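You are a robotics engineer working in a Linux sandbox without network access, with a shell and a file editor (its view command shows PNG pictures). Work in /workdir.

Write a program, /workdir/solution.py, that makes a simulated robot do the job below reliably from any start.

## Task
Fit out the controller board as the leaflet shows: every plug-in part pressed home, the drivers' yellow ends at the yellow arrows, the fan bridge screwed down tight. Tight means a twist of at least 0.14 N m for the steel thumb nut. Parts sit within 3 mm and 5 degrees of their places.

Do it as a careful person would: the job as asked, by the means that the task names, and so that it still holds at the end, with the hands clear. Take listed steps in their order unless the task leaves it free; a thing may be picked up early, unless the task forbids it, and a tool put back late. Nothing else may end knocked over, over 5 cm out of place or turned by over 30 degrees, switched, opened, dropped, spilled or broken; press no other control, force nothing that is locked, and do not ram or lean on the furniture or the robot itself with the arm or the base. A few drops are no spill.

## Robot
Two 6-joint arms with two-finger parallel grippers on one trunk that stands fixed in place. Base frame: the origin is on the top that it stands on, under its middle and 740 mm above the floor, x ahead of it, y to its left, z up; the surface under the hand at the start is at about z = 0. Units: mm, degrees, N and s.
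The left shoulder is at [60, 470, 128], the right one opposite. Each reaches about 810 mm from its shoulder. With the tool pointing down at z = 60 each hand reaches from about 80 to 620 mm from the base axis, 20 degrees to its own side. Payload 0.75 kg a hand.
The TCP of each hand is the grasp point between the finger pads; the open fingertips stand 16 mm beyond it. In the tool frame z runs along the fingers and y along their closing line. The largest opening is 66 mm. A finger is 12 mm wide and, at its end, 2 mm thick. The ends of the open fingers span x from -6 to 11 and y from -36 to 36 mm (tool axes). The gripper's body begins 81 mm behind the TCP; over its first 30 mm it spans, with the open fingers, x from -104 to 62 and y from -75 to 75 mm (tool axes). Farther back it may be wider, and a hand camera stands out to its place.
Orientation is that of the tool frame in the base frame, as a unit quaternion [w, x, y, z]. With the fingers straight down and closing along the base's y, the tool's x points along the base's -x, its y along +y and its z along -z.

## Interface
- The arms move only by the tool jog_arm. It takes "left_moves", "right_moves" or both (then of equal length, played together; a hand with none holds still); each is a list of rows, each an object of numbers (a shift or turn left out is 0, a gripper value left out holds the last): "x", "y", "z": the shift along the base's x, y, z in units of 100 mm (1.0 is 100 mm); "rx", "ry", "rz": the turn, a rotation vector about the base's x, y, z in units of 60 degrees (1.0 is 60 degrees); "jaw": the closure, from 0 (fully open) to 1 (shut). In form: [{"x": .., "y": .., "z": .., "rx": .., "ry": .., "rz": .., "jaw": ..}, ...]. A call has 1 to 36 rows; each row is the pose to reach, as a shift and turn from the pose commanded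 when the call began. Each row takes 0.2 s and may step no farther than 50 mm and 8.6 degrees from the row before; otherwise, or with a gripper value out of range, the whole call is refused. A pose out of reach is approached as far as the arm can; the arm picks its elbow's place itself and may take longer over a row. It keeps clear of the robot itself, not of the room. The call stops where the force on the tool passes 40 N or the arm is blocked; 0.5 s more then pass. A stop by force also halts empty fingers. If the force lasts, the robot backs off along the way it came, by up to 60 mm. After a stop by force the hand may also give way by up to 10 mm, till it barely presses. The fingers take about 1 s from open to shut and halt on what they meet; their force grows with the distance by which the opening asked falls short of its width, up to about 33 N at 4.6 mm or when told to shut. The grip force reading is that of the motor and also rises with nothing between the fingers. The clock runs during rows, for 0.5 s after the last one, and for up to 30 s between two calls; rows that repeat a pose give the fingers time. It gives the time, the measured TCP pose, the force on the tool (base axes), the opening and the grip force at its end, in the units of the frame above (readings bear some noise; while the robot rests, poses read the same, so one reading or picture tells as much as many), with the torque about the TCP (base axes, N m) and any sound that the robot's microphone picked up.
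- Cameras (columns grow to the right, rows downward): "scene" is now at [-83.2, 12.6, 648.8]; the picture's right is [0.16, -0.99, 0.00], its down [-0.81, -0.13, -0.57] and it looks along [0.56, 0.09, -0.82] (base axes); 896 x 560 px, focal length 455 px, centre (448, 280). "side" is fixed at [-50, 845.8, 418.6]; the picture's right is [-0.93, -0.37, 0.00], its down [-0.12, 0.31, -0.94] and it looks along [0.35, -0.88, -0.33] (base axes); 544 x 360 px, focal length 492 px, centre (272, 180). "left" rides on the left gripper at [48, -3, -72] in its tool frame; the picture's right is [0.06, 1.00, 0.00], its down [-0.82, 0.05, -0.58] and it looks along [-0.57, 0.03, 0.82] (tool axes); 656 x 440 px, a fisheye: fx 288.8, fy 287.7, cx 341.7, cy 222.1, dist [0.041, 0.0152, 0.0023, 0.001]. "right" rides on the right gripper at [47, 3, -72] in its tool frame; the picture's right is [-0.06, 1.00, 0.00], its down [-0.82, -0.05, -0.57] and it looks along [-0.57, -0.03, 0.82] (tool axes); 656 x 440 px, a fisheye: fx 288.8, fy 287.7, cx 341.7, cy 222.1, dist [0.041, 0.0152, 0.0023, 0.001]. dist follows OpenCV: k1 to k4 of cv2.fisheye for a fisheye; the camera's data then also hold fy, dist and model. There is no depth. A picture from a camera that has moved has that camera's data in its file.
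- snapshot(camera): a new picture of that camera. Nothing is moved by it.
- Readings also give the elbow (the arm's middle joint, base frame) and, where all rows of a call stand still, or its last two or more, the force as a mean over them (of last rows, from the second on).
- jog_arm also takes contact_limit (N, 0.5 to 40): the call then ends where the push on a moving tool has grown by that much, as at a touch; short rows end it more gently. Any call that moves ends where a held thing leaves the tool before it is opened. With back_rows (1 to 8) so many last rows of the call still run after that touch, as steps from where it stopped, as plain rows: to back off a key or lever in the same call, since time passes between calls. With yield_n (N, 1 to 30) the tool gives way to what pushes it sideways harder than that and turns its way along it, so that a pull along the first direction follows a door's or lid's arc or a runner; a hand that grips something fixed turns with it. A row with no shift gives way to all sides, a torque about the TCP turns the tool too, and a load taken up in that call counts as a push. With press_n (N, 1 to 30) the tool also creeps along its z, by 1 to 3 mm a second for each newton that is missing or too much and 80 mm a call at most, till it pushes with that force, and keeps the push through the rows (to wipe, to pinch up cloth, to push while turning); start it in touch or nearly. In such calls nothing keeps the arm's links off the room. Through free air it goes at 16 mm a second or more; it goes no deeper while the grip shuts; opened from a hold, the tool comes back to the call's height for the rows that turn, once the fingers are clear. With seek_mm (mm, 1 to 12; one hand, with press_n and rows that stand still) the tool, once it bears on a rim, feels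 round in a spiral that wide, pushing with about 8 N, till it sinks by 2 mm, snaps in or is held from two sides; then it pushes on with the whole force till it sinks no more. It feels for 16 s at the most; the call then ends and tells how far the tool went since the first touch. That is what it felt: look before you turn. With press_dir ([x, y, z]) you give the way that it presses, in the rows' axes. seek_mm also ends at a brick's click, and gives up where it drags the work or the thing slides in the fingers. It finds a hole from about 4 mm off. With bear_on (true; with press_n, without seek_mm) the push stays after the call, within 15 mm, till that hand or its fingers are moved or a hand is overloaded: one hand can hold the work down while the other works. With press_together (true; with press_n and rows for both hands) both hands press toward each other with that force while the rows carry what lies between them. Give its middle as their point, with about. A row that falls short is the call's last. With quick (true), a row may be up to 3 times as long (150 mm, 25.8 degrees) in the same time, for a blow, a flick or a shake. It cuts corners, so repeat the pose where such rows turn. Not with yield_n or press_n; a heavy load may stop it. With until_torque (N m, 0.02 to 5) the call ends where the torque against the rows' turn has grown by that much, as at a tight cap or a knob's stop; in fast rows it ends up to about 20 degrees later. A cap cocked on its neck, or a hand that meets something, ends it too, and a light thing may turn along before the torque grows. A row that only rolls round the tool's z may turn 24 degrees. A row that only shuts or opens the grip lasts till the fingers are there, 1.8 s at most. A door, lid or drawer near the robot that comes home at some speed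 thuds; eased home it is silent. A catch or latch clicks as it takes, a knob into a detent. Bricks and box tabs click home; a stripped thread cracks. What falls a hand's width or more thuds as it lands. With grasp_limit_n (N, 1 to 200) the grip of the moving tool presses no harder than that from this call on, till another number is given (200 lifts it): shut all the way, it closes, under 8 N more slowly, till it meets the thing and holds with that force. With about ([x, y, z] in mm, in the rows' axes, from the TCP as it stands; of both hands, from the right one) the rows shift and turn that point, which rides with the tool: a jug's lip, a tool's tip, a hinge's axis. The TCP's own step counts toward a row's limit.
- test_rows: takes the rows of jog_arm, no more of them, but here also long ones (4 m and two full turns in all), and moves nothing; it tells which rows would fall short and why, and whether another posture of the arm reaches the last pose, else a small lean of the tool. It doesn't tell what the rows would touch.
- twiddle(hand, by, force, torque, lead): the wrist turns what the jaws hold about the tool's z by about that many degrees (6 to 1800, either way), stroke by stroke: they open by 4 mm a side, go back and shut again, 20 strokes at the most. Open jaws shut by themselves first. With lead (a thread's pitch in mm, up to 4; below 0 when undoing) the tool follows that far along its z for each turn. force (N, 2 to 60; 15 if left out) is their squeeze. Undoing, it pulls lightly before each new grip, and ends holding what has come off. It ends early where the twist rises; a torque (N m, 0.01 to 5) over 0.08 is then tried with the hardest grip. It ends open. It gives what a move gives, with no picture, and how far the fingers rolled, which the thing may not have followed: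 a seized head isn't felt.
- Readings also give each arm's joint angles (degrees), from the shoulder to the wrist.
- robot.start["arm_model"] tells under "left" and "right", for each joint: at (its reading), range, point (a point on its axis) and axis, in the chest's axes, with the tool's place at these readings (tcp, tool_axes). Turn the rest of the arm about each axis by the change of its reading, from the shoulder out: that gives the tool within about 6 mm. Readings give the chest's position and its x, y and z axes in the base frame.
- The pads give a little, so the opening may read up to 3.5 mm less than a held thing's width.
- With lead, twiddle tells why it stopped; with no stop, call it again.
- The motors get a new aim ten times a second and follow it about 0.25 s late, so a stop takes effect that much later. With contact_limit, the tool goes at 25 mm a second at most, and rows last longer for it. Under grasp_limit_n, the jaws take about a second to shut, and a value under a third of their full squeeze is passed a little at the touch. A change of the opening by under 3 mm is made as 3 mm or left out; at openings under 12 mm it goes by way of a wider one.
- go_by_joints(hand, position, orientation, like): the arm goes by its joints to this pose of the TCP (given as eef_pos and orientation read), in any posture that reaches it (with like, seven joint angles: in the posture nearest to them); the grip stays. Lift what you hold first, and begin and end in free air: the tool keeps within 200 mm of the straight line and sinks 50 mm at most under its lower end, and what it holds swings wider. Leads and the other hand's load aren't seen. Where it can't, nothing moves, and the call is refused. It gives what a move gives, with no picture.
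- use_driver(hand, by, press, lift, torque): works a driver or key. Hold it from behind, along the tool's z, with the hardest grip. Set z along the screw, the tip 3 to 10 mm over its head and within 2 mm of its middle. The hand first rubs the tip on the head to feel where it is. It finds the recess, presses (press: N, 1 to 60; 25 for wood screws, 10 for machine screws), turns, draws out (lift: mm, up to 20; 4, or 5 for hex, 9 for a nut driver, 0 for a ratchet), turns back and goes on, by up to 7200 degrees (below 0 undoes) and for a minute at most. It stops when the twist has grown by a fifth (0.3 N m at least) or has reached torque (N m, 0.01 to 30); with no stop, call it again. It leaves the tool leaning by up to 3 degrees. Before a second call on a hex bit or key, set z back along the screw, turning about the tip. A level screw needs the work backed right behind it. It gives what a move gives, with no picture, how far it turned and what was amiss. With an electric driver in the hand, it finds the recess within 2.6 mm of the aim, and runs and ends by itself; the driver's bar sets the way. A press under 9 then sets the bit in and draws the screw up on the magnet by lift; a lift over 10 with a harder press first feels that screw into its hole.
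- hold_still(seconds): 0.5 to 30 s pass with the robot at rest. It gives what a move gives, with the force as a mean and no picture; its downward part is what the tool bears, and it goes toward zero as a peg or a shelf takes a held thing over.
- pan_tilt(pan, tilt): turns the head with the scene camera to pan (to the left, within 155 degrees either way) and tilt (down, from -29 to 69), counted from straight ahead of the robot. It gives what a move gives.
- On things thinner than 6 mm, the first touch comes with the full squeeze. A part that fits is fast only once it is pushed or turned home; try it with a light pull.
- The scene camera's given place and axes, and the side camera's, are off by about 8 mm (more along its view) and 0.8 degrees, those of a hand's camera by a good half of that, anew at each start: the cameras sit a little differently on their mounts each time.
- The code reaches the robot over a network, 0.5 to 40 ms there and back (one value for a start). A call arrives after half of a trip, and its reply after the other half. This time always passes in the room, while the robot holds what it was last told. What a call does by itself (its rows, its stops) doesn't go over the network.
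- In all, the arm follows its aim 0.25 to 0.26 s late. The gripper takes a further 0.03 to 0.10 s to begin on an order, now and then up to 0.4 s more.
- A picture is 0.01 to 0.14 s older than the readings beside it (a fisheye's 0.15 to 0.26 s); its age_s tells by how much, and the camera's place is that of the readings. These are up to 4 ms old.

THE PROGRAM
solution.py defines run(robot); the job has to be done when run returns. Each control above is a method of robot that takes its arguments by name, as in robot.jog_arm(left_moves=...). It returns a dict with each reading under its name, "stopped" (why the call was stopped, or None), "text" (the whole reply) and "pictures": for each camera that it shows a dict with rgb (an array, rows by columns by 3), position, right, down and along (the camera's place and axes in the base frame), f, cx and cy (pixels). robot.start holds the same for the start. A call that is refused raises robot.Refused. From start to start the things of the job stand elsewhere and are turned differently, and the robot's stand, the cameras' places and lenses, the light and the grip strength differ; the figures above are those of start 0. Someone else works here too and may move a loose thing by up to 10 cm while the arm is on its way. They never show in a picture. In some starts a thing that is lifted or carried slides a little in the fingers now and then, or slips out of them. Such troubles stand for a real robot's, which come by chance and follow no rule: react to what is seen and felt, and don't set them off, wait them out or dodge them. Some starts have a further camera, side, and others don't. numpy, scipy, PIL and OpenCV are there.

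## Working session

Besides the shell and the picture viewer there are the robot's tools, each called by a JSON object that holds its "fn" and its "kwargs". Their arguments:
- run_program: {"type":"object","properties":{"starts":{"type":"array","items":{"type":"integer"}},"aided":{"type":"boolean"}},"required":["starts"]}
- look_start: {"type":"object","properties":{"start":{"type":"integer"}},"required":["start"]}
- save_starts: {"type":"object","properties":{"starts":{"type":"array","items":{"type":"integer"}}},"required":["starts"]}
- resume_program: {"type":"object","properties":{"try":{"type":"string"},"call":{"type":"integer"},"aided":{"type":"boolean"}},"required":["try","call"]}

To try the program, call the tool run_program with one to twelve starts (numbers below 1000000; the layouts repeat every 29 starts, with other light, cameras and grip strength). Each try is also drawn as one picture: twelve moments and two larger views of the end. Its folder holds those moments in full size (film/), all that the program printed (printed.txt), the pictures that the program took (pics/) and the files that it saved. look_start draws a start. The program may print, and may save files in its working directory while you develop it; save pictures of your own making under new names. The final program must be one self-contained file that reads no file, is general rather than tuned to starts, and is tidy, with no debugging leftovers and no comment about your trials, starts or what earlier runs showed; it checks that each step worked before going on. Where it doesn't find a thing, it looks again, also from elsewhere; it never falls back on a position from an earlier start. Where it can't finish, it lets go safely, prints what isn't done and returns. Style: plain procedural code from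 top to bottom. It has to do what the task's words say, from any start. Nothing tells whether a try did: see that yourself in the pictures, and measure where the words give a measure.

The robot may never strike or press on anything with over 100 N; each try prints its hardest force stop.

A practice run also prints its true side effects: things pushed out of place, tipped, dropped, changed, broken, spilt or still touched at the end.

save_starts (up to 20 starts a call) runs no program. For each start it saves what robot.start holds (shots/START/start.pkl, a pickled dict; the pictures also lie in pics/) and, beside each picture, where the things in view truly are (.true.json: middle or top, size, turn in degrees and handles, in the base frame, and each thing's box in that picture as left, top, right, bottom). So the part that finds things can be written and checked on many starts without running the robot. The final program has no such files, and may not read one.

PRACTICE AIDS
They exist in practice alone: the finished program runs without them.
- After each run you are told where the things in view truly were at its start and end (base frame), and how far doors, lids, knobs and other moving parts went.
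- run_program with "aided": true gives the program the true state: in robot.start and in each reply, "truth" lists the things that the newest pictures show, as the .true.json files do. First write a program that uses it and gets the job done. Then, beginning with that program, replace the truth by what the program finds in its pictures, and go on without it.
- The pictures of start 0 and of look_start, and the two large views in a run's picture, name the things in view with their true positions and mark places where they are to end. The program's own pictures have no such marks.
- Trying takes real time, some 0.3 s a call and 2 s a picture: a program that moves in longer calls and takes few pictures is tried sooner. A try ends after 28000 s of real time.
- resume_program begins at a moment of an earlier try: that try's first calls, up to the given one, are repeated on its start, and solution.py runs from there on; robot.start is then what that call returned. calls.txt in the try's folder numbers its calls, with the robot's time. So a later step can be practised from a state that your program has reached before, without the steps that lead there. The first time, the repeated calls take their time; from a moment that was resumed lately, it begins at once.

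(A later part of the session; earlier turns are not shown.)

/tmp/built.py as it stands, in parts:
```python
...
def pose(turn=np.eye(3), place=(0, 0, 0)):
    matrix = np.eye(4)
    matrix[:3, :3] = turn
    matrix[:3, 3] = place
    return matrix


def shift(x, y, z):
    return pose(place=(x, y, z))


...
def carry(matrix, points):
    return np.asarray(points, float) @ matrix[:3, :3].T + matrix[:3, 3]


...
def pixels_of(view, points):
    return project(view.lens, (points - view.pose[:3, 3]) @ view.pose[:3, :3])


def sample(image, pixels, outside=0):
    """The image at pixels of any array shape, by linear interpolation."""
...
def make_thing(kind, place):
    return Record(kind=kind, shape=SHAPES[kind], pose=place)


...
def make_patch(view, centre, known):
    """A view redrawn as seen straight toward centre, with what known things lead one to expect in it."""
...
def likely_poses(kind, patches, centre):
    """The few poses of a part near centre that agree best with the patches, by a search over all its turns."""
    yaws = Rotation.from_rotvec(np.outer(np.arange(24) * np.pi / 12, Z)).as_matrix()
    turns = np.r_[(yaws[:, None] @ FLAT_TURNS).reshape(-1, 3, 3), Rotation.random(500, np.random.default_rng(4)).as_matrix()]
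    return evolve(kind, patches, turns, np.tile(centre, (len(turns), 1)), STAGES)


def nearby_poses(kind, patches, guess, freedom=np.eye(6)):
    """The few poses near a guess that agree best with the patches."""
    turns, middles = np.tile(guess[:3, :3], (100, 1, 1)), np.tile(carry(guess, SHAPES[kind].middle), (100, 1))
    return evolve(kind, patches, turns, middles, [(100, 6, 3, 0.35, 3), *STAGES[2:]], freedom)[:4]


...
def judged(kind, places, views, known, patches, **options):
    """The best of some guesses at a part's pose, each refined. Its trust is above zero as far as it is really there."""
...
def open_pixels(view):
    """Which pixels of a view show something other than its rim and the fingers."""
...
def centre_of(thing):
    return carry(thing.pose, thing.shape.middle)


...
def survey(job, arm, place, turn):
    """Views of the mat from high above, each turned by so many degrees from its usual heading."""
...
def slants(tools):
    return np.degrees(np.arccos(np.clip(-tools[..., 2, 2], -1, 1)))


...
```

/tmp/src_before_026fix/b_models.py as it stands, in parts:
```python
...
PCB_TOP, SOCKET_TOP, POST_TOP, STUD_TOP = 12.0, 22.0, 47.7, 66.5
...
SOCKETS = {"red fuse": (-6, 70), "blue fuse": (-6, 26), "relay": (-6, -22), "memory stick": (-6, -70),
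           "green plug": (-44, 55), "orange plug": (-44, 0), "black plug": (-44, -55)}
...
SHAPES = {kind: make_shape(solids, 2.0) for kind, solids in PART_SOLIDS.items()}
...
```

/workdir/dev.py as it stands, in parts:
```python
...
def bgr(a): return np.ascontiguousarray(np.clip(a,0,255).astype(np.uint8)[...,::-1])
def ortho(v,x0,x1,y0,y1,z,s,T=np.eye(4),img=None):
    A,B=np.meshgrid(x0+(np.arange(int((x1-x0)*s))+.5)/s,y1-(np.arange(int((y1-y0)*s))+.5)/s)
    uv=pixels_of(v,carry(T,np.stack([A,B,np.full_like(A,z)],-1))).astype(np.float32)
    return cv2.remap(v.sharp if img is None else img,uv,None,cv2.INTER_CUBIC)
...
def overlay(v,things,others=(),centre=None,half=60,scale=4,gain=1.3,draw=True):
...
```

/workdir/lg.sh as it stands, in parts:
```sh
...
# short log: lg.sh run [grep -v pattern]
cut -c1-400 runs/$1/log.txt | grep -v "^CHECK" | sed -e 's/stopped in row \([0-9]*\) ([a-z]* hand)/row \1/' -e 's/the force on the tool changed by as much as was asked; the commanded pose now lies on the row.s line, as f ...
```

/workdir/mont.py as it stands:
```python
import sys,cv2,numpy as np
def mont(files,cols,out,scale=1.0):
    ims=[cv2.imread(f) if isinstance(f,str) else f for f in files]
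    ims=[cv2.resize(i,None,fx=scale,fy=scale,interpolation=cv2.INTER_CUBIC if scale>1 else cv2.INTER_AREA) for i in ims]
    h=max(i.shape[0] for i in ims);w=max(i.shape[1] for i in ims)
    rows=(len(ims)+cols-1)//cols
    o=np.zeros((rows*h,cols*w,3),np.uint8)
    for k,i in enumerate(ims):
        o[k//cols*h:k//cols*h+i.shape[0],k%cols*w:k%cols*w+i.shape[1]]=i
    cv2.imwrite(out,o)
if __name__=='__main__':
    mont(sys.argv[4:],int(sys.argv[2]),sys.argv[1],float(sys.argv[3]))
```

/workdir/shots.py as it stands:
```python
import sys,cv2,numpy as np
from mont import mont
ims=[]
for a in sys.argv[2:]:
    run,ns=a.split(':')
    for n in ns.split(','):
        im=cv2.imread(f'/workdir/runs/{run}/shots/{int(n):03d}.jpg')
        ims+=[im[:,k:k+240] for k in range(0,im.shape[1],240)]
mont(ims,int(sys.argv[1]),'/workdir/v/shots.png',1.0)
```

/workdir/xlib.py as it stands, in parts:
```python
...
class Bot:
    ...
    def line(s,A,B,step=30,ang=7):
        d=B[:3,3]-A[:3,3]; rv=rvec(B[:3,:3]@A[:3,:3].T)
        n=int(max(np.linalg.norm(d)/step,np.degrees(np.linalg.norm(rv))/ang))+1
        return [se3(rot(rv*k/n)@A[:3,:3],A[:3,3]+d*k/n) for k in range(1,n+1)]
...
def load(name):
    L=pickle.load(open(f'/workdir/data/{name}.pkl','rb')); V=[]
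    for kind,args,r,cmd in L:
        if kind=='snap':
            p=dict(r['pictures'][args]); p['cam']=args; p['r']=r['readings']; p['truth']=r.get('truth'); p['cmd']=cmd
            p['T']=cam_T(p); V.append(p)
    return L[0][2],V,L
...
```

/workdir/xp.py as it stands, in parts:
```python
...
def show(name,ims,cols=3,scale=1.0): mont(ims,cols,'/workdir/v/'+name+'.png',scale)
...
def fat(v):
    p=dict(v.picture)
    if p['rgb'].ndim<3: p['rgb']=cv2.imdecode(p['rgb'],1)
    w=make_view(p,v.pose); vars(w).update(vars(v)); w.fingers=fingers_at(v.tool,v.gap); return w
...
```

View /workdir/v/a.png

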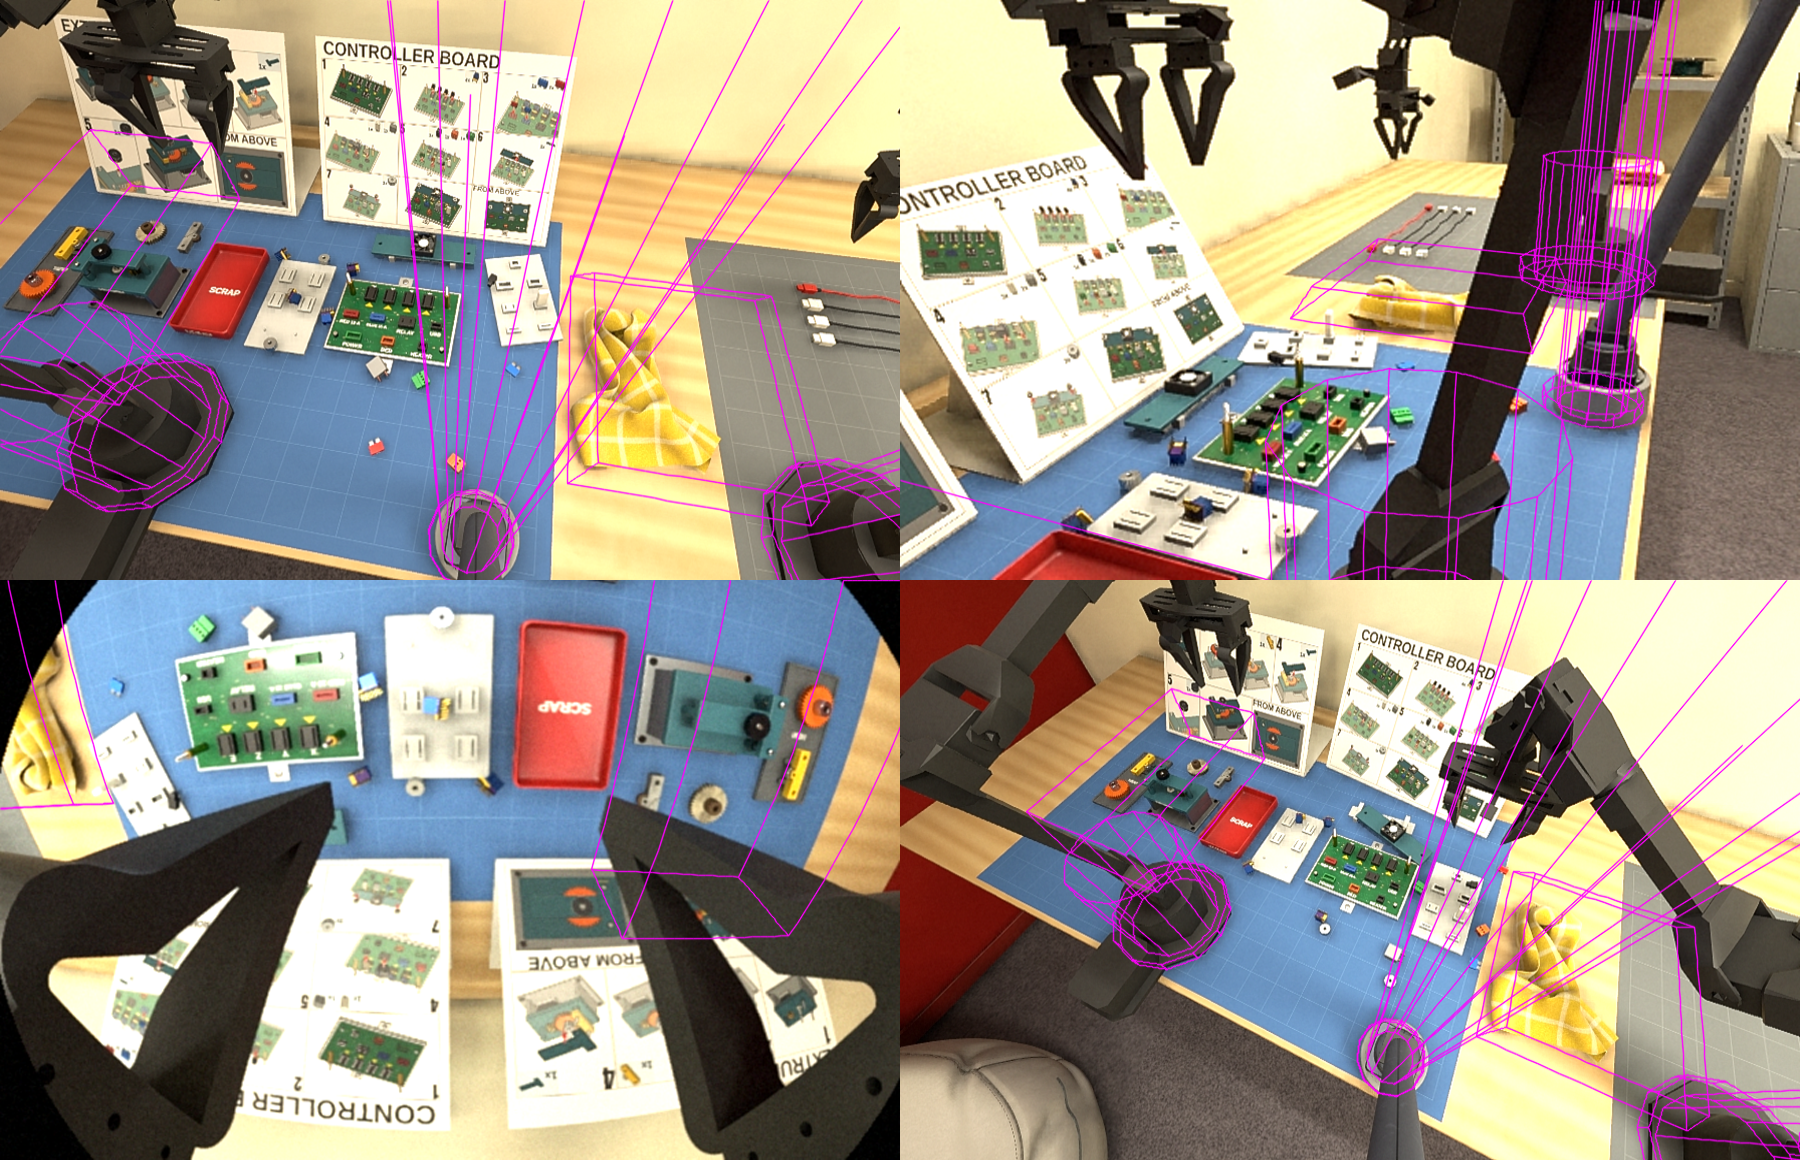

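```bash
cd /workdir && python3 shots.py 6 029_start7:135,136,137,138,141,142 029_start0:123,124,125,128 029_start2:95,96; sed -n 1,93p src/b_models.py
```

```text
# ---------------------------------------------------------------- the things of the job

# Each paint's red, green and blue, how much its shade varies and how much it gleams.
PAINTS = {
    "mat": (77, 110, 159, 0.28, 0.001), "holder": (188, 189, 189, 0.38, 0.013), "pcb": (30, 98, 56, 0.3, 0.05),
    "steel": (135, 138, 141, 0.45, 0.2), "brass": (80, 85, 20, 0.8, 0.004), "yellow": (185, 160, 25, 0.5, 0.04),
    "socket": (52, 54, 51, 1.2, 0.002), "hole": (36, 36, 35, 1.5, 0.002), "red socket": (127, 48, 41, 0.4, 0.025),
    "blue socket": (48, 81, 135, 0.6, 0.006), "green socket": (47, 98, 57, 0.8, 0.004), "teal": (68, 107, 118, 0.3, 0.003),
    "orange socket": (125, 66, 20, 0.8, 0.015), "finger": (30, 30, 29, 0.9, 0.002), "black": (46, 47, 47, 1.2, 0.003),
    "navy": (48, 82, 155, 0.85, 0.004), "groove": (20, 34, 68, 0.9, 0.002), "purple": (69, 43, 105, 0.45, 0.03),
    "gold": (125, 100, 35, 0.7, 0.018), "copper": (85, 56, 38, 1.0, 0.008), "red": (185, 42, 33, 0.45, 0.03),
    "blue": (54, 114, 200, 0.42, 0.018), "green": (76, 155, 94, 0.55, 0.006), "orange": (188, 104, 52, 0.55, 0.03),
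    "grey": (152, 153, 156, 0.45, 0.003), "cream": (171, 166, 154, 0.55, 0.04), "tray": (151, 37, 36, 0.55, 0.005),
    "paper": (209, 212, 204, 0.6, 0.009), "wood": (215, 185, 135, 0.35, 0.002)}
PAINT_NAMES = list(PAINTS)
PAINT_COLOURS = np.array(list(PAINTS.values()))[:, :3]
SHINY = np.array([name in ("steel", "brass", "gold", "copper") for name in PAINTS])

PCB_TOP, SOCKET_TOP, POST_TOP, STUD_TOP = 12.0, 22.0, 47.7, 66.5
DRIVER_SOCKETS = [(36, 48), (36, 16), (36, -16), (36, -48)]
POSTS = [(36, 80), (36, -80)]
SOCKETS = {"red fuse": (-6, 70), "blue fuse": (-6, 26), "relay": (-6, -22), "memory stick": (-6, -70),
           "green plug": (-44, 55), "orange plug": (-44, 0), "black plug": (-44, -55)}
STICK_POCKET = (-22, -26.2, 16)
PLUG_WIDTHS = {"green plug": 20, "orange plug": 15, "black plug": 10}


def socket_solids(x, y, length, width, heights, paint, slots):
    """A block with slots (offset in y, length, width) marked on its top."""
    top = heights[1]
    return [block(x, y, length, width, heights, paint)] + \
        [block(x, y + offset, along, across, (top - 0.5, top + 0.03), "hole", "mark") for offset, along, across in slots]


def board_solids():
    heights = (PCB_TOP, SOCKET_TOP)
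    solids = [block(0, 0, 130.5, 198.5, (0, 10.3), "steel"), block(0, 0, 123.7, 191.7, (10.3, PCB_TOP), "pcb"),
              block(0, 0, 175.2, 23.2, (0, 2.7), "steel")]
    solids += [cylinder(x, 0, 4.8, (2.7, 6), "steel") for x in (-77, 77)]
    for x, y in DRIVER_SOCKETS:
        solids += socket_solids(x, y, 23.8, 18.8, heights, "socket", [(6.35, 20, 2.3), (-6.35, 20, 2.3)])
        solids.append(prism([(15.8, y - 7.5), (23.1, y), (15.8, y + 7.5)], (PCB_TOP - 0.5, PCB_TOP + 0.03), "yellow", "mark"))
    for colour in ("red", "blue"):
        solids += socket_solids(*SOCKETS[colour + " fuse"], 10.8, 23.8, heights, colour + " socket", [(0, 2.2, 16)])
    solids += socket_solids(*SOCKETS["relay"], 17.8, 25.8, heights, "socket", [(6.5, 7.8, 2.3), (-6.5, 7.8, 2.3)])
    solids += socket_solids(*SOCKETS["memory stick"], 9.8, 17.8, heights, "socket", [(0, 6, 13.6)])
    for name, paint in zip(PLUG_WIDTHS, ("green socket", "orange socket", "socket")):
        width = PLUG_WIDTHS[name]
        solids += socket_solids(*SOCKETS[name], 11.8, width + 4.1, heights, paint, [(0, 7.9, width + 0.7)])
    for x, y in POSTS:
        solids += [cylinder(x, y, 4.8, (PCB_TOP, POST_TOP), "brass"), cylinder(x, y, 2.3, (POST_TOP, STUD_TOP), "steel")]
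    return solids + [cylinder(-44, y, 3.9, (PCB_TOP, 20.5), "black") for y in (85, -85)]


def driver_holder_solids():
    solids = [block(0, 0, 169.8, 100, (0, 5.6), "holder")]
    for y in (26, -26):
        for x in (0, 50):
            solids += socket_solids(x, y, 27.6, 22.6, (5.6, 11.9), "holder", [(6.35, 20, 2.3), (-6.35, 20, 2.3)])
        solids.append(cylinder(-55, y, 2, (5.6, 10), "holder"))
    return solids


def plug_holder_solids():
    heights = (5.6, 14)
    solids = [block(0, 0, 169.8, 100, (0, 5.6), "holder")]
    for y in (26, -26):
        solids += socket_solids(-62, y, 9.8, 24, heights, "holder", [(0, 2.2, 16)])
    solids += socket_solids(-22, 26, 15.4, 23, heights, "holder", [(6.5, 7.8, 2.3), (-6.5, 7.8, 2.3)])
    solids += socket_solids(*STICK_POCKET[:2], 13.6, 20.5, (5.6, 16), "holder", [(0, 6, 13.6)])
    for x, y, width in ((22, 26, 20), (22, -26, 15), (64, 0, 10)):
        solids += socket_solids(x, y, 15.5, width + 8.2, heights, "holder", [(0, 7.9, width + 0.7)])
    return solids


def bridge_solids():
    solids = [block(0, 0, 44, 183.6, (0, 6), "teal"), block(0, 0, 39.2, 39.2, (6, 21), "black"),
              cylinder(0, 0, 8.3, (20.5, 21.03), "steel", "mark")]
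    solids += [cylinder(0, y, 2.9, (-0.03, 6.03), "hole", "mark") for y in (80, -80)]
    return solids + [cylinder(x, y, 2.6, (20.5, 21.03), "steel", "mark", 8) for x in (16, -16) for y in (16, -16)]


def rest_solids():
    return [block(0, 0, 30, 150, (0, 3), "holder")] + [block(0, y, 50, 10, (0, 12), "holder") for y in (56, -56)]


def tray_solids():
    return [block(0, 0, 170, 100, (0, 2), "tray")] + [block(x, 0, 2, 100, (2, 24), "tray") for x in (84, -84)] \
        + [block(0, y, 166, 2, (2, 24), "tray") for y in (49, -49)]
```

View /workdir/v/shots.png

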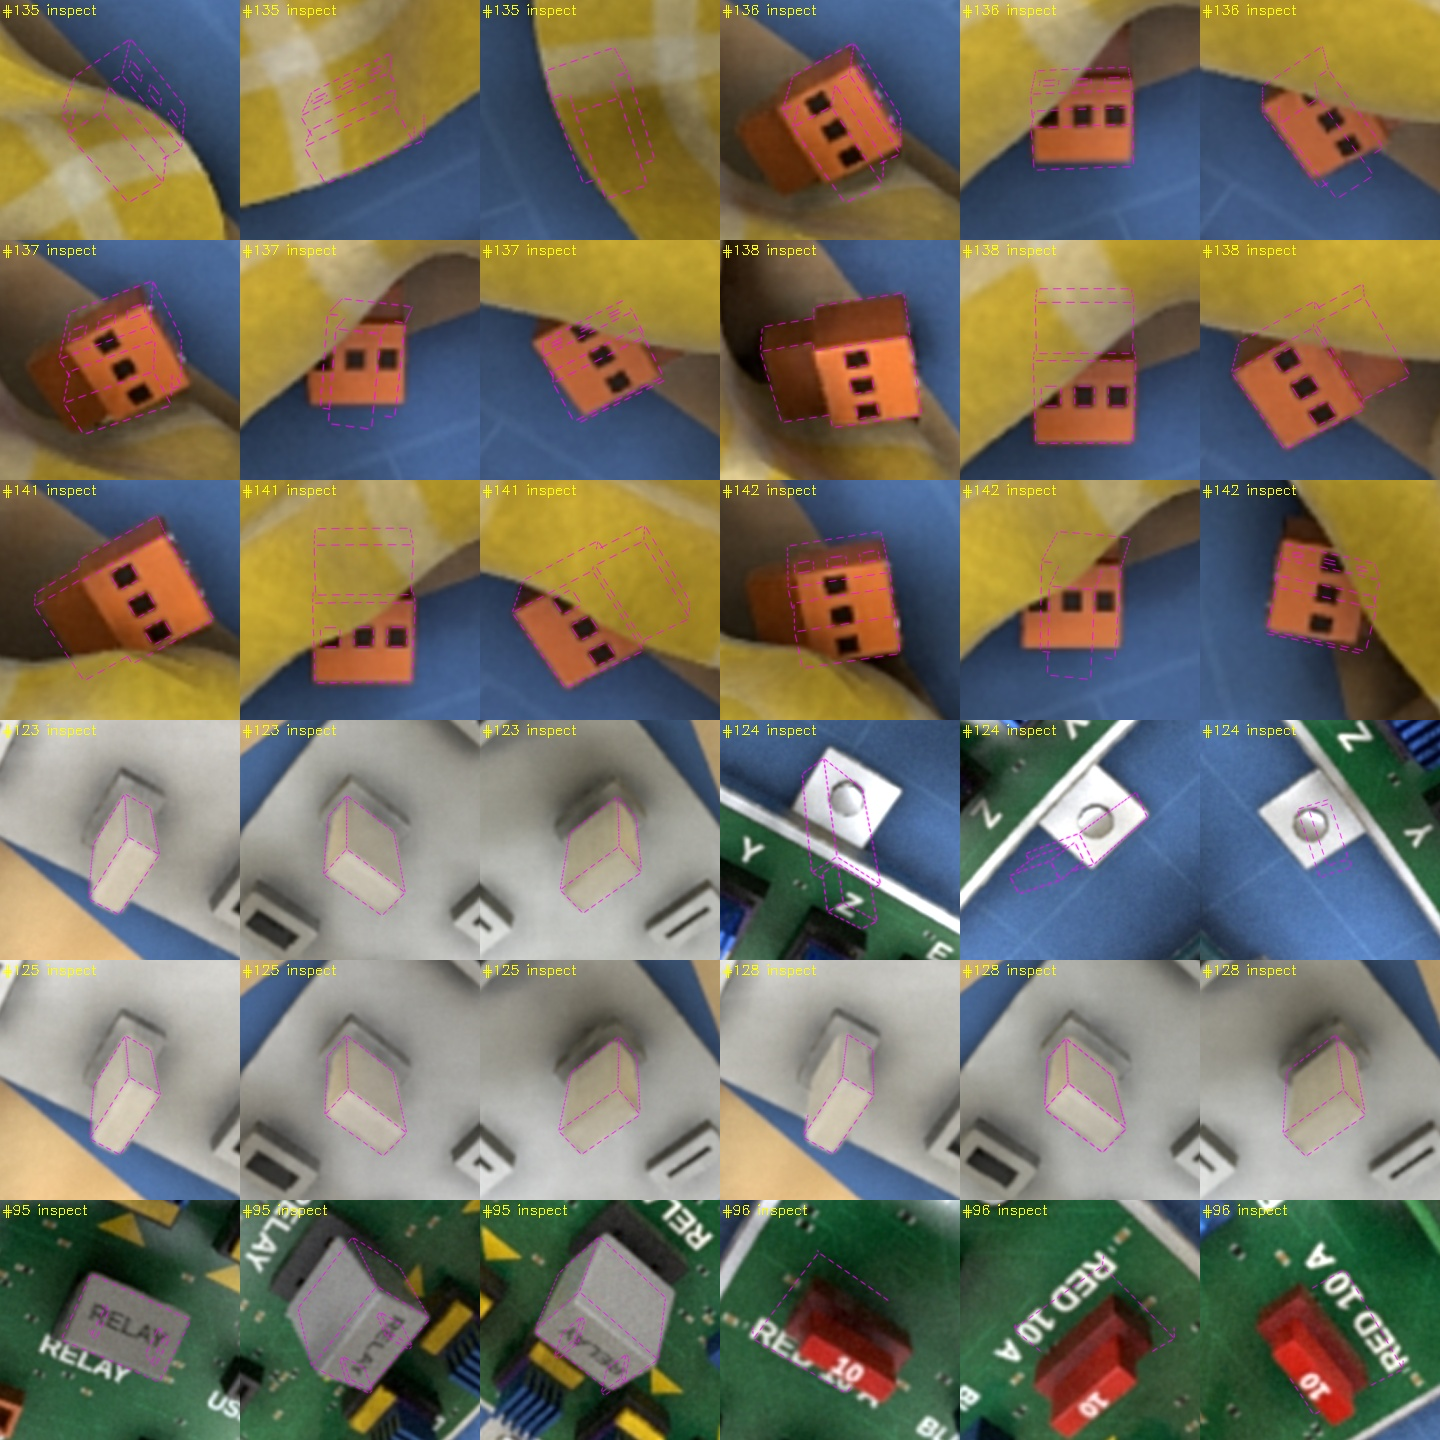

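```bash
cd /workdir && cat > t52.py <<'EOF'
from xp import *
ims=[]
for n in (132,133,134,135,136):
    V,t,k=pickle.load(open('runs/029_start7/shots/%03d.pkl'%n,'rb'))
    v=fat(V[0]); ims.append(overlay(v,[make_thing(*t)],scale=1))
S=pickle.load(open(f'shots/7/start.pkl','rb')); ims.append(cv2.resize(bgr(S['pictures']['scene']['rgb'][100:540,100:756]*1.3),(656,440)))
show('a',ims,3,0.8)
EOF
timeout 100 python3 t52.py; python3 - <<'EOF'
import json,glob
for st in range(29):
    for f in sorted(glob.glob('/workdir/shots/%d/pics/*scene*.true.json'%st)):
        d=json.load(open(f)); d=d if isinstance(d,list) else d.get('things',d)
        print(st,[(o['centre'],o.get('size')) for o in d if 'towel' in o['name']],[(o['name'][:9],o['centre']) for o in d if o['centre'][1]<-70 and o['centre'][1]>-150])
EOF
```

```text
0 [] []
1 [] []
2 [] []
3 [] []
4 [] []
5 [([247.0, -194.0, 19.0], None)] []
6 [([247.0, -194.0, 19.0], None)] [('red fuse', [417.0, -91.0, 3.0]), ('blue fuse', [200.0, -84.0, 3.0]), ('orange te', [266.0, -81.0, 6.0])]
7 [] [('orange te', [289.0, -93.0, 6.0])]
8 [([247.0, -194.0, 19.0], None)] [('orange te', [284.0, -86.0, 6.0])]
9 [] [('orange te', [135.0, -76.0, 6.0]), ('black ter', [325.0, -97.0, 5.0])]
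10 [] []
11 [] [('orange te', [238.0, -74.0, 18.0])]
12 [] []
13 [] []
14 [([247.0, -194.0, 19.0], None)] [('red fuse', [365.0, -76.0, 3.0]), ('orange te', [183.0, -95.0, 6.0]), ('black ter', [251.0, -99.0, 5.0])]
15 [([247.0, -194.0, 19.0], None)] [('grey rela', [350.0, -97.0, 8.0]), ('orange te', [267.0, -83.0, 6.0])]
16 [([247.0, -194.0, 19.0], None)] [('orange te', [201.0, -100.0, 6.0])]
17 [] []
18 [] []
19 [] []
20 [] []
21 [] [('grey rela', [432.0, -86.0, 8.0]), ('black ter', [368.0, -102.0, 5.0])]
22 [] []
23 [([247.0, -194.0, 19.0], None)] [('orange te', [275.0, -110.0, 8.0]), ('black ter', [375.0, -81.0, 9.0])]
24 [] [('green ter', [247.0, -74.0, 9.0]), ('orange te', [400.0, -103.0, 6.0])]
25 [([247.0, -194.0, 19.0], None)] [('blue fuse', [137.0, -79.0, 3.0]), ('orange te', [279.0, -82.0, 12.0])]
26 [] [('black ter', [464.0, -80.0, 5.0])]
27 [([247.0, -194.0, 19.0], None)] [('memory st', [259.0, -80.0, 28.0])]
28 [] [('black ter', [427.0, -95.0, 5.0])]
```

View /workdir/v/a.png

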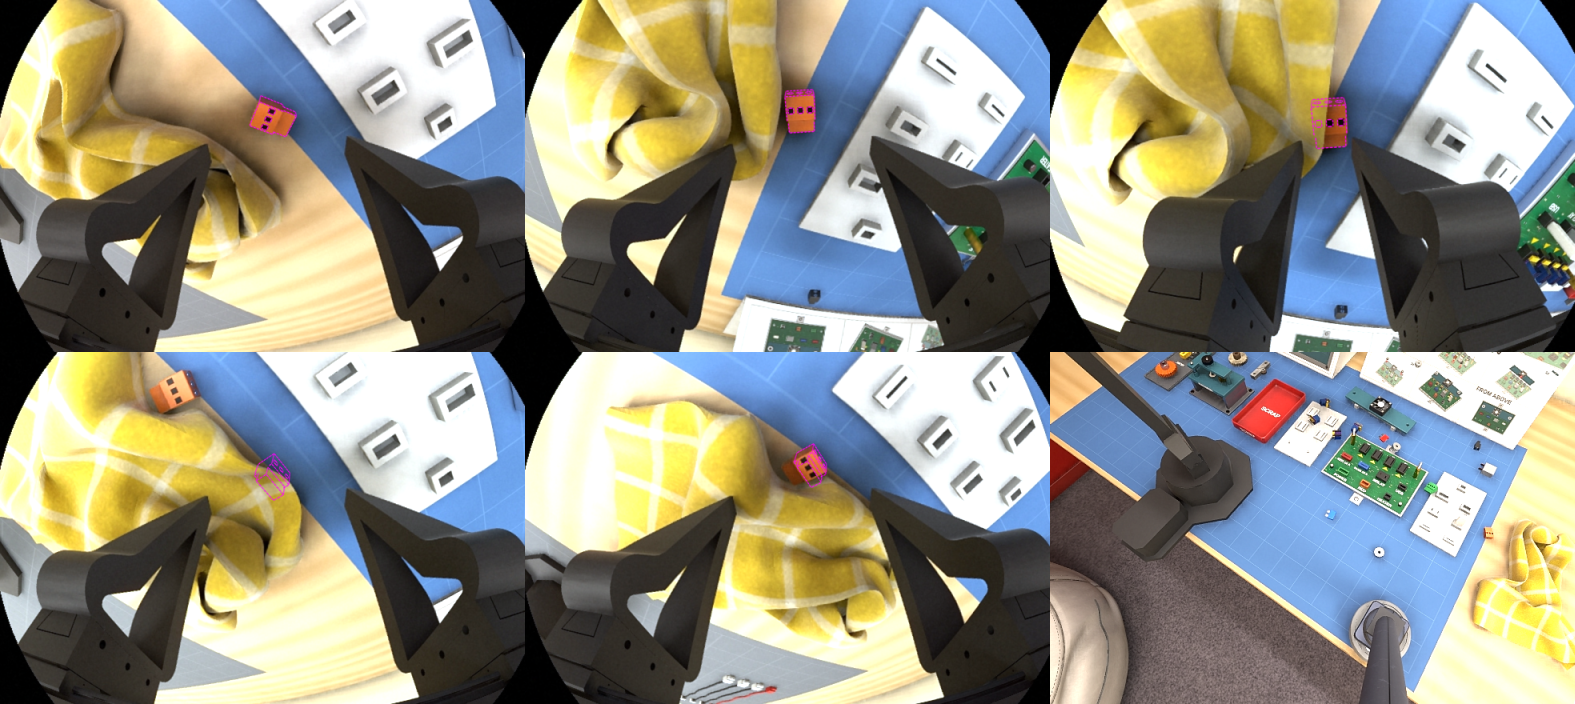

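```bash
cd /workdir && cat > t53.py <<'EOF'
from xp import *
D=pickle.load(open('runs/029_start7/survey.pkl','rb')); V=[fat(v) for v in D['views'] if v.hand=='right']
job,_=pickle.load(open(sorted(glob.glob('runs/029_start7/ck/*.pkl'),key=lambda f:int(f.split('/')[-1][:-4]))[0],'rb'))
B=job.board.pose; print(B[:3,3])
# space carving of the towel in the board's frame
xs=np.arange(-200,140,2.); ys=np.arange(-480,-240,2.); G=np.stack(np.meshgrid(xs,ys,indexing='ij'),-1)
H=np.zeros(G.shape[:2])
for z in range(0,60,3):
    P=carry(B,np.dstack([G,np.full(G.shape[:2],z)])); ok=np.ones(G.shape[:2],bool); n=0
    for v in V:
        px=pixels_of(v,P); c=sample(v.sharp,px); w=sample(open_pixels(v),px)>0.9
        y=(c[...,2]<0.5*c[...,0])&(c[...,1]>0.7*c[...,0]); y=cv2.morphologyEx(y.astype(np.uint8),cv2.MORPH_CLOSE,np.ones((7,7)))>0
        ok&=y|~w; n=n+w
    H[ok&(n>=3)]=z+1
im=cv2.applyColorMap((H*4.2).astype(np.uint8),cv2.COLORMAP_TURBO); im=cv2.resize(im[::-1,::-1],None,fx=4,fy=4,interpolation=cv2.INTER_NEAREST)
ims=[im]
for v in V[1:6]:
    P=carry(B,np.dstack([G,np.zeros(G.shape[:2])])); ims.append(cv2.resize(bgr(sample(v.sharp,pixels_of(v,P)))[::-1,::-1],None,fx=4,fy=4))
for i in ims:
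    for y in (-260,-280,-300,-320): cv2.line(i,(int((-240-y)*2),0),(int((-240-y)*2),680),(255,255,255),1)
show('a',ims,6,0.55)
for x in range(-160,120,20): 
    r=H[(x+200)//2]; print(x,[ (z,ys[np.nonzero(r>z)[0].max()]) for z in (0,10,20,30,40) if (r>z).any()])
EOF
timeout 200 python3 t53.py | sed 's/np.float64//g'
```

```text
[277.18 173.18   0.04]
-160 []
-140 []
-120 []
-100 []
-80 [(0, (-320.0)), (10, (-320.0)), (20, (-326.0)), (30, (-332.0))]
-60 [(0, (-298.0)), (10, (-298.0)), (20, (-298.0)), (30, (-298.0)), (40, (-298.0))]
-40 [(0, (-292.0)), (10, (-292.0)), (20, (-292.0)), (30, (-292.0)), (40, (-292.0))]
-20 [(0, (-282.0)), (10, (-282.0)), (20, (-282.0)), (30, (-282.0)), (40, (-282.0))]
0 [(0, (-278.0)), (10, (-278.0)), (20, (-278.0)), (30, (-278.0)), (40, (-278.0))]
20 [(0, (-282.0)), (10, (-282.0)), (20, (-282.0)), (30, (-282.0)), (40, (-282.0))]
40 [(0, (-294.0)), (10, (-294.0)), (20, (-294.0)), (30, (-294.0)), (40, (-298.0))]
60 [(0, (-314.0)), (10, (-318.0)), (20, (-322.0))]
80 []
100 []
```

View /workdir/v/a.png

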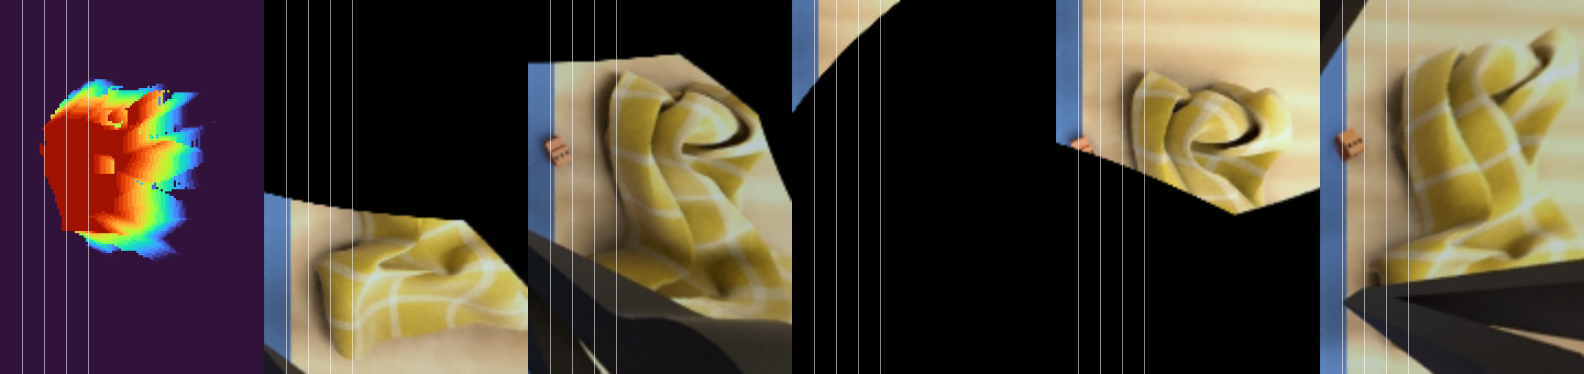

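```bash
cd /workdir && cat > t54.py <<'EOF'
from xp import *
ims=[]
for n in (132,133,134):
    V,t,k=pickle.load(open('runs/029_start7/shots/%03d.pkl'%n,'rb'))
    for v in V:
        v=fat(v); print(n,carry(v.tool,TIP),slants(v.tool),v.tool[:3,1],np.round(v.joints)); im=ortho(v,150,400,-250,-30,0,2); im=bgr(im)
        for y in (-100,-120,-140): cv2.line(im,(0,(-30-y)*2),(500,(-30-y)*2),(255,255,255),1)
        ims.append(im)
show('a',ims,5,0.62)
EOF
timeout 100 python3 t54.py; sed -n 1311,1330p runs/029_start7/calls.txt | cut -c1-150
```

```text
132 [285.33 -91.42  35.08] 1.4943469426905318 [ 0.6  0.8 -0. ] [-58. -56.  81.  -0.  65. -95.]
132 [280.23 -86.96  32.12] 0.922172315168848 [-0.89  0.45  0.  ] [-58. -56.  82.  -2.  63.   5.]
132 [275.21 -90.94  30.81] 2.037023537786135 [-0.28 -0.96  0.01] [-58. -56.  82.  -4.  66. 107.]
133 [288.91 -86.01  32.99] 0.3784875390955138 [-0.45  0.89 -0.01] [-57. -54.  79.  -2.  66. -31.]
134 [290.04 -86.57  12.84] 0.6414742687269894 [-0.45  0.89 -0.01] [-57. -52.  80.  -2.  63. -31.]
1311 1812.9 s go_by_joints
1312 1813.6 s jog_arm
1313 1813.7 s snapshot
1314 1815.5 s jog_arm
1315 1816.8 s jog_arm
1316 1818.1 s jog_arm
1317 1819.5 s jog_arm
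1318 1819.5 s snapshot
1319 1821.5 s jog_arm
1320 1822.8 s jog_arm
1321 1824.2 s jog_arm
1322 1825.5 s jog_arm
1323 1826.6 s jog_arm
1324 1827.7 s jog_arm
1325 1829.3 s jog_arm
1326 1830.6 s jog_arm
1327 1832.2 s go_by_joints
1328 1833.0 s jog_arm
1329 1833.0 s snapshot
1330 1835.1 s go_by_joints
```

View /workdir/v/a.png

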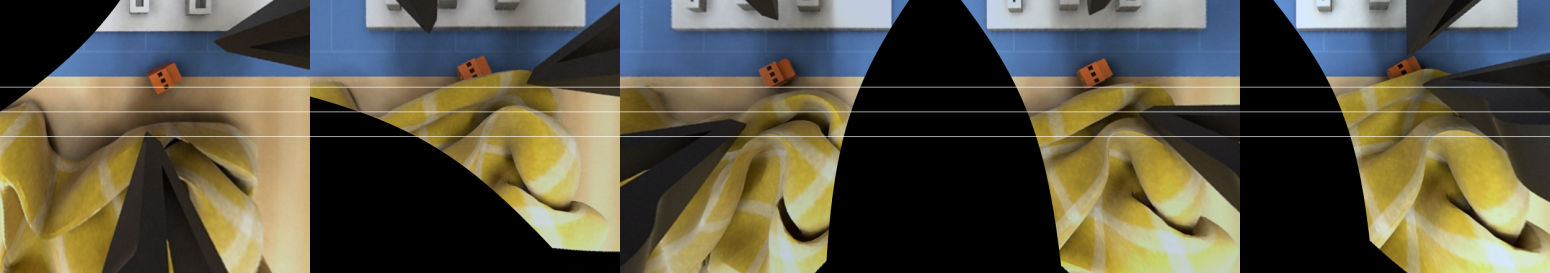

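```bash
cd /workdir && awk '/=== task 7/,/done 7/' runs/029_start8/log.txt | grep -v "reach \|^CHECK" | cut -c1-190 | sed -e 's/  */ /g' | sed -n 8,34p; awk '/=== task 4/,/done 4/' runs/029_start4/log.txt | grep -v "reach \|^CHECK" | cut -c1-190 | sed -e 's/  */ /g' | head -16; grep -h "take failed" -B4 runs/029_start0/log.txt runs/029_start6/log.txt runs/029_start7/log.txt | grep -v "hover\|^CHECK\|^--" | grep -B3 "take failed" | grep "shut\|at grip\|reach" | cut -c1-150
```

```text
1479/1059/141 probe 0.90 -> 1.03 [ 0.5 -0.2 -0.9 0.4 -0.5 0.2] #107
1484/1062/141 lined 13.6 [ 0.41 -0.03 0.19] 0.3 deg fix [ 0.1 0.1 -0.4 0. 0. 0. ] 
1484/1063/141 probe 0.82 -> 1.07 [ 0.7 -0.3 -1. 0.5 1.1 1. ] #108
1491/1068/141 lined 10.799999999999999 [ 0.08 0.26 -0.21] 0.2 deg fix [-0. 0.2 -0.3 -0. -0. 0. ] 
1493/1069/141 lowered to 5.6 [-0.32 0.13 7.39] F [-1.2, 2.5, 1.8] 
1496/1070/141 push 8 [-0.11 0.32 2.4 ] F [2.3, -2.3, 10.0] gap 6.8 
1498/1071/141 push 17 [-0.23 0.51 1.7 ] F [1.1, -0.1, 15.9] gap 6.8 
1501/1072/141 push 26 [-0.22 0.51 0.03] F [4.1, -2.0, 22.1] gap 6.8 
1502/1074/142 probe 0.79 -> 1.00 [ 0.7 -0.3 -1.2 0.1 0.5 1.3] #109
1502/1074/142 pushed [ 0.37 -0.29 -0.02] 
1506/1078/142 left true [279.0, 100.0, 35.0] yaw -90.0 tilt 1, off [-0.3 -0.2 -1.4] tilt 0 
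1517/1086/142 press 4 [ 0.97 -0.34 6.41] F [-0.5, 0.7, 19.7] 
1519/1087/142 press 16.8 [ 0.56 -0.22 5.33] F [2.1, 0.3, 24.8] 
1522/1088/142 press 28 [-0.71 0.19 3.77] F [2.9, -0.7, 27.4] 
1523/1090/142 eased 3.6 [-0.18 -0.29 3.04] F [-1.9, 2.3, -0.5] 
1534/1101/143 inspect memory stick trust 0.16 met 0.62 true [278.0, 88.0, 39.0] yaw -90.0 tilt 37, off [-0.5 2.7 -0.7] tilt 51 #110
1534/1102/143 SEAT memory stick felt 3.6 aside 2.8 up 7.9 turn 50.5 true [278.0, 88.0, 39.0] yaw -90.0 tilt 37, off [-0.5 2.7 -0.7] tilt 51 
1545/1111/144 inspect memory stick trust 0.44 met 1.06 ok #111
1545/1111/145 plan left worth 2.34 hold 1.00 margin 3.0 slant 35 width 8.0 up [0.03 0.58 0.82] 
1561/1123/145 at grip [-0.36 -0.05 0.02] gap 16.7 F [2.4, -5.9, 0.4] 
1562/1124/145 shut 7.0 of 8.0 
REFUSED go_by_joints it found no way there; nothing moved
1584/1138/146 held left met 0.97 trust 0.25 gap 6.8 moved [-0.9 0.1 1.5 -0.1 1. -1.1] true [251.0, 16.0, 137.0] yaw 165.0 tilt 42, off [-0.2 -0.1 -0.4] tilt 42 #114
1584/1138/146 goal slant 1 room 3.0 
1588/1141/146 probe 0.99 -> 1.24 [-0.6 -0.1 0.4 0.5 -0.6 0.4] #115
1595/1146/146 lined 13.6 [ 0.8 0.24 -0.35] 0.1 deg fix [ 0.1 0.3 -0.2 -0.1 -0. 0. ] 
1595/1147/146 probe 0.95 -> 1.27 [-0.7 -0.1 0.5 0.3 -1.4 0.1] #116
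1087/806/101 === task 4 blue fuse 
1099/816/102 inspect blue fuse trust 0.57 met 0.82 ok #75
1099/816/104 plan left aside worth 1.11 hold 0.81 margin 3.0 slant 0 width 19.0 up [ 1. -0.01 0. ] 
1118/828/104 at grip [ 0.42 -0.08 0.17] gap 28.0 F [-0.3, -0.1, -1.0] 
1118/829/104 shut 17.9 of 19.0 
1126/835/104 lay down [172. 25.3 2.3] up [1. 0. 0.] slant 0 [ 0.63 -1.17 -0.09] 
1142/849/106 inspect blue fuse trust 0.52 met 0.77 ok #78
1142/849/108 plan right worth 1.70 hold 0.75 margin 3.0 slant 0 width 19.0 up [1. 0. 0.] 
1162/861/108 at grip [-1.04 -0.5 -0.07] gap 28.0 F [-0.7, -0.5, -1.0] 
1163/862/108 shut 17.9 of 19.0 
1170/866/109 meeting [280. -10. 115.] slants 61.0 40.0 worth 1.18 hold 1.00 
1172/871/110 held right met 0.62 trust 0.26 gap 17.9 moved [ 0.3 -0.1 -1. 0.2 -0.5 0.1] true [274.0, -12.0, 127.0] yaw -163.0 tilt 39, off [-0.3 -0.4 -0.2] tilt 39 #81
1185/881/110 at grip [ 1.23 -0.57 0.11] gap 13.0 F [0.5, -0.7, -0.2] 
1186/882/110 shut 4.1 of 4.8 
1208/900/111 held left met 0.68 trust 0.23 gap 4.1 moved [-1.5 -0.3 2.3 1. 0.2 1. ] true [244.0, 8.0, 123.0] yaw 165.0 tilt 42, off [-0.2 -0.6 -0.3] tilt 43 #84
1208/900/112 goal slant 1 room 3.0 
2679/1914/327 reach right 11 met 0.78 [-0.1 -0.1 -0.2 -0.1 -0.5 -0.2] fix [-0.2 -0.5 -0.2 -0.1 -0.1  0.1] #165
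2687/1919/328 reach right 0 met 0.61 [-0.1 -0.2 -0.  -0.6 -0.5 -0.1] fix [-0.3 -0.3  0.6 -0.  -0.   0.1] #166
2694/1923/328 at grip [ 0.7   0.81 -3.68] gap 12.7 F [-4.0, -5.3, 0.8] 
1749/1271/170 reach right 11 met 0.69 [ 0.   0.   0.2 -0.6 -0.1 -0.1] fix [-0.7  0.2 -0.1  0.1  0.1 -0. ] #121
1755/1276/170 reach right 0 met 0.71 [-0.2  0.   0.2 -0.6  0.   0.1] fix [-0.5  0.1  0.4  0.1 -0.1  0. ] #122
1761/1280/170 at grip [ 1.43  0.41 -2.96] gap 30.8 F [1.1, 1.1, -0.2] 
1508/1098/132 reach left 11 met 0.67 [-0.1 -0.1 -0.3  0.3  0.2  0.4] fix [ 0.4  0.5 -0.8 -0.   0.  -0.3] #109
1514/1103/132 reach left 0 met 0.48 [ 0.  -0.1 -0.   0.1  0.5 -0.4] fix [ 0.4 -0.3  0.8  0.1  0.1 -0.1] #110
1520/1107/132 at grip [1.22 1.   2.86] gap 17.2 F [1.4, -2.7, 0.4] 
1820/1321/159 reach right 0 met 0.31 [-0.3  0.9  0.1 -0.5 -0.2  0.6] fix [-0.1 -0.3  0.1 -0.  -0.1  0. ] #134
1826/1325/159 at grip [ 0.19  0.46 -0.96] gap 23.2 F [-0.5, -0.9, -0.8] 
1827/1326/159 shut 1.2 of 14.2 
2099/1576/210 reach right 11 met 0.31 [ 0.  -0.1  0.2 -0.5  0.1 -0.2] fix [ 0.2 -0.2 -0.2  0.1  0.1  0.1] #139
2104/1581/211 reach right 0 met 0.20 [-0.2  0.9  0.6 -0.5  0.3 -0. ] fix [ 0.5 -0.1 -0.3  0.1 -0.   0.1] #140
2373/1821/255 reach right 0 met 0.37 [-0.3 -0.1  0.4  0.9 -0.9 -0.4] fix [ 0.1 -0.1 -0.2  0.   0.   0. ] #148
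2379/1825/255 at grip [-0.37 -0.44 -1.14] gap 15.6 F [-0.3, -0.7, 0.0] 
2380/1826/255 shut 0.0 of 6.4 
2464/1881/269 reach right 0 met 0.75 [ 0.2 -0.1 -0.5 -0.2 -0.1 -0.3] fix [ 0.  -0.2 -0.   0.   0.  -0.1] #154
2470/1885/269 at grip [-1.05 -0.91  0.13] gap 15.6 F [0.6, 1.9, 0.3] 
2471/1886/269 shut 10.4 of 6.4 
```

```bash
cd /workdir && sed -n 104,162p src/b_models.py; cat > t55.py <<'EOF'
from xp import *
def load(run,n):
    V,t,k=pickle.load(open('runs/%s/shots/%03d.pkl'%(run,n),'rb')); return [fat(v) for v in V],make_thing(*t),[make_thing(*x) for x in k]
if __name__=='__main__':
    V,t,K=load('029_start2',95); home=K[0].pose@shift(*SOCKETS['relay'],SOCKET_TOP); c=carry(home,SHAPES['relay'].middle)
    P=[make_patch(v,c,K) for v in V]
    for name,G in (('home',[home]),('likely',likely_poses('relay',P,c)),('near',nearby_poses('relay',P,home))):
        for g in G:
            f=judged('relay',[g],V,K,P); print(name,f.pose[2,:3],centre_of(f),'met %.2f score %.0f trust %.2f'%(f.met,f.score,f.trust))
EOF
timeout 200 python3 t55.py
```

```text
def finger_solids(side):
    """A finger in the tool's frame when the jaws are shut."""
    sections = [[(x, side * y, z) for x, y in ((x0, y0), (x1, y0), (x1, y1), (x0, y1))] for x0, x1, y0, y1, z in
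                ((-1.7, 8.2, 0, 2, 16.3), (-19.3, 17.4, 5, 25.7, -32), (-26, 30, 6.5, 26, -42), (-26, 31, 8, 26, -81))]
    return [loft(near, far, "finger") for near, far in zip(sections, sections[1:])]


# A part's frame has its origin where it bears on its socket, and the board's axes once it is home.

def driver_solids():
    solids = [box((-5.2, 10.1), (-7.6, 7.6), (2.4, 4.05), "purple"), box((-10.2, -5.2), (-7.6, 7.6), (2.35, 4.95), "yellow"),
              box((-4.5, 9.4), (-6.35, 6.35), (4.05, 17), "navy")]
    solids += [block(2.45, y, 13.96, 1.6, (7, 17.03), "groove", "mark") for y in (np.arange(4) - 1.5) * 2.85]
    for y in (-6.35, 6.35):
        solids += [block(0, y, 20.15, 2.45, (0, 2.4), "black"), block(0, y, 18.6, 0.9, (-6.1, 0), "gold", "hull")]
        solids += [block(x, y, 0.8, 0.8, (-6.1, 0), "gold", "mark") for x in (np.arange(8) - 3.5) * 2.54]
    return solids


def fuse_solids(paint):
    return [block(0, 0, 4.6, 18.8, (0, 12.2), paint)] + [block(0, y, 0.5, 5.4, (-6.8, 0), "steel") for y in (-4.65, 4.65)]


def relay_solids():
    return [block(0, 0, 14.9, 22.8, (0, 24.8), "grey")] + [block(0, y, 6.1, 1, (-7.9, 0), "copper") for y in (-6.5, 6.5)]


def stick_solids():
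    return [block(0, 0, 7.5, 16, (0.8, 33), "cream"), block(0, 0, 4.5, 12, (-9.6, 0.8), "steel")]


def plug_solids(paint, width):
    solids = [block(0, 0, 11.7, width, (0, 13.9), paint), block(0, 0, 6.4, width - 0.75, (-8.1, 0), paint)]
    for y in np.arange(2.5 - width / 2, width / 2, 5):
        solids += [box((-5.88, 5.88), (y - 1.45, y + 1.45), (4.15, 7.45), "hole", "mark"),
                   cylinder(0, y, 1.6, (13.5, 13.93), "steel", "mark", 8)]
    return solids


def nut_solids():
    return [cylinder(0, 0, 9.65, (4, 13.1), "steel", sides=16), cylinder(0, 0, 7, (0, 4), "steel"),
            cylinder(0, 0, 2.9, (12.5, 13.13), "hole", "mark"), cylinder(0, 0, 2.7, (-0.03, 0.5), "hole", "mark")]


PART_SOLIDS = {"driver": driver_solids(), "red fuse": fuse_solids("red"), "blue fuse": fuse_solids("blue"),
               "relay": relay_solids(), "memory stick": stick_solids(), "nut": nut_solids(),
               **{name: plug_solids(name.split()[0], width) for name, width in PLUG_WIDTHS.items()}}
SHAPES = {kind: make_shape(solids, 2.0) for kind, solids in PART_SOLIDS.items()}
SHAPES.update({kind: make_shape(solids, 5.0) for kind, solids in (
    ("board", board_solids()), ("driver holder", driver_holder_solids()), ("plug holder", plug_holder_solids()),
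    ("bridge", bridge_solids()), ("rest", rest_solids()), ("tray", tray_solids()), ("leaflet", leaflet_solids()),
    ("bench", bench_solids()))})
FAINTNESS = {"memory stick": 2.0}
FINGERS = {side: make_shape(finger_solids(side), 3.0) for side in (1, -1)}


def make_thing(kind, place):
    return Record(kind=kind, shape=SHAPES[kind], pose=place)
home [-0.04  0.04  1.  ] [275.34 150.39  30.95] met 0.15 score 92 trust -0.02
likely [-0.31  0.01  0.95] [282.04 150.61  35.56] met 0.33 score 1045 trust 0.05
likely [-0.46 -0.01  0.89] [281.23 150.    36.7 ] met 0.29 score 931 trust 0.02
likely [-0.29 -0.1   0.95] [283.78 149.71  33.38] met 0.18 score 684 trust -0.03
likely [-0.46  0.27  0.84] [278.85 149.36  38.18] met 0.23 score 726 trust -0.01
likely [0.01 0.13 0.99] [283.26 150.95  37.37] met 0.16 score 660 trust -0.04
likely [0.18 0.05 0.98] [282.   151.41  34.98] met 0.20 score 814 trust -0.02
near [-0.35 -0.02  0.94] [282.04 150.56  35.67] met 0.68 score 1364 trust 0.27
near [-0.37 -0.03  0.93] [282.02 150.57  35.8 ] met 0.70 score 1374 trust 0.28
near [-0.1  -0.18  0.98] [283.95 148.91  35.64] met 0.19 score 745 trust -0.03
near [-0.3   0.05  0.95] [282.48 151.53  34.21] met 0.32 score 993 trust 0.04
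```

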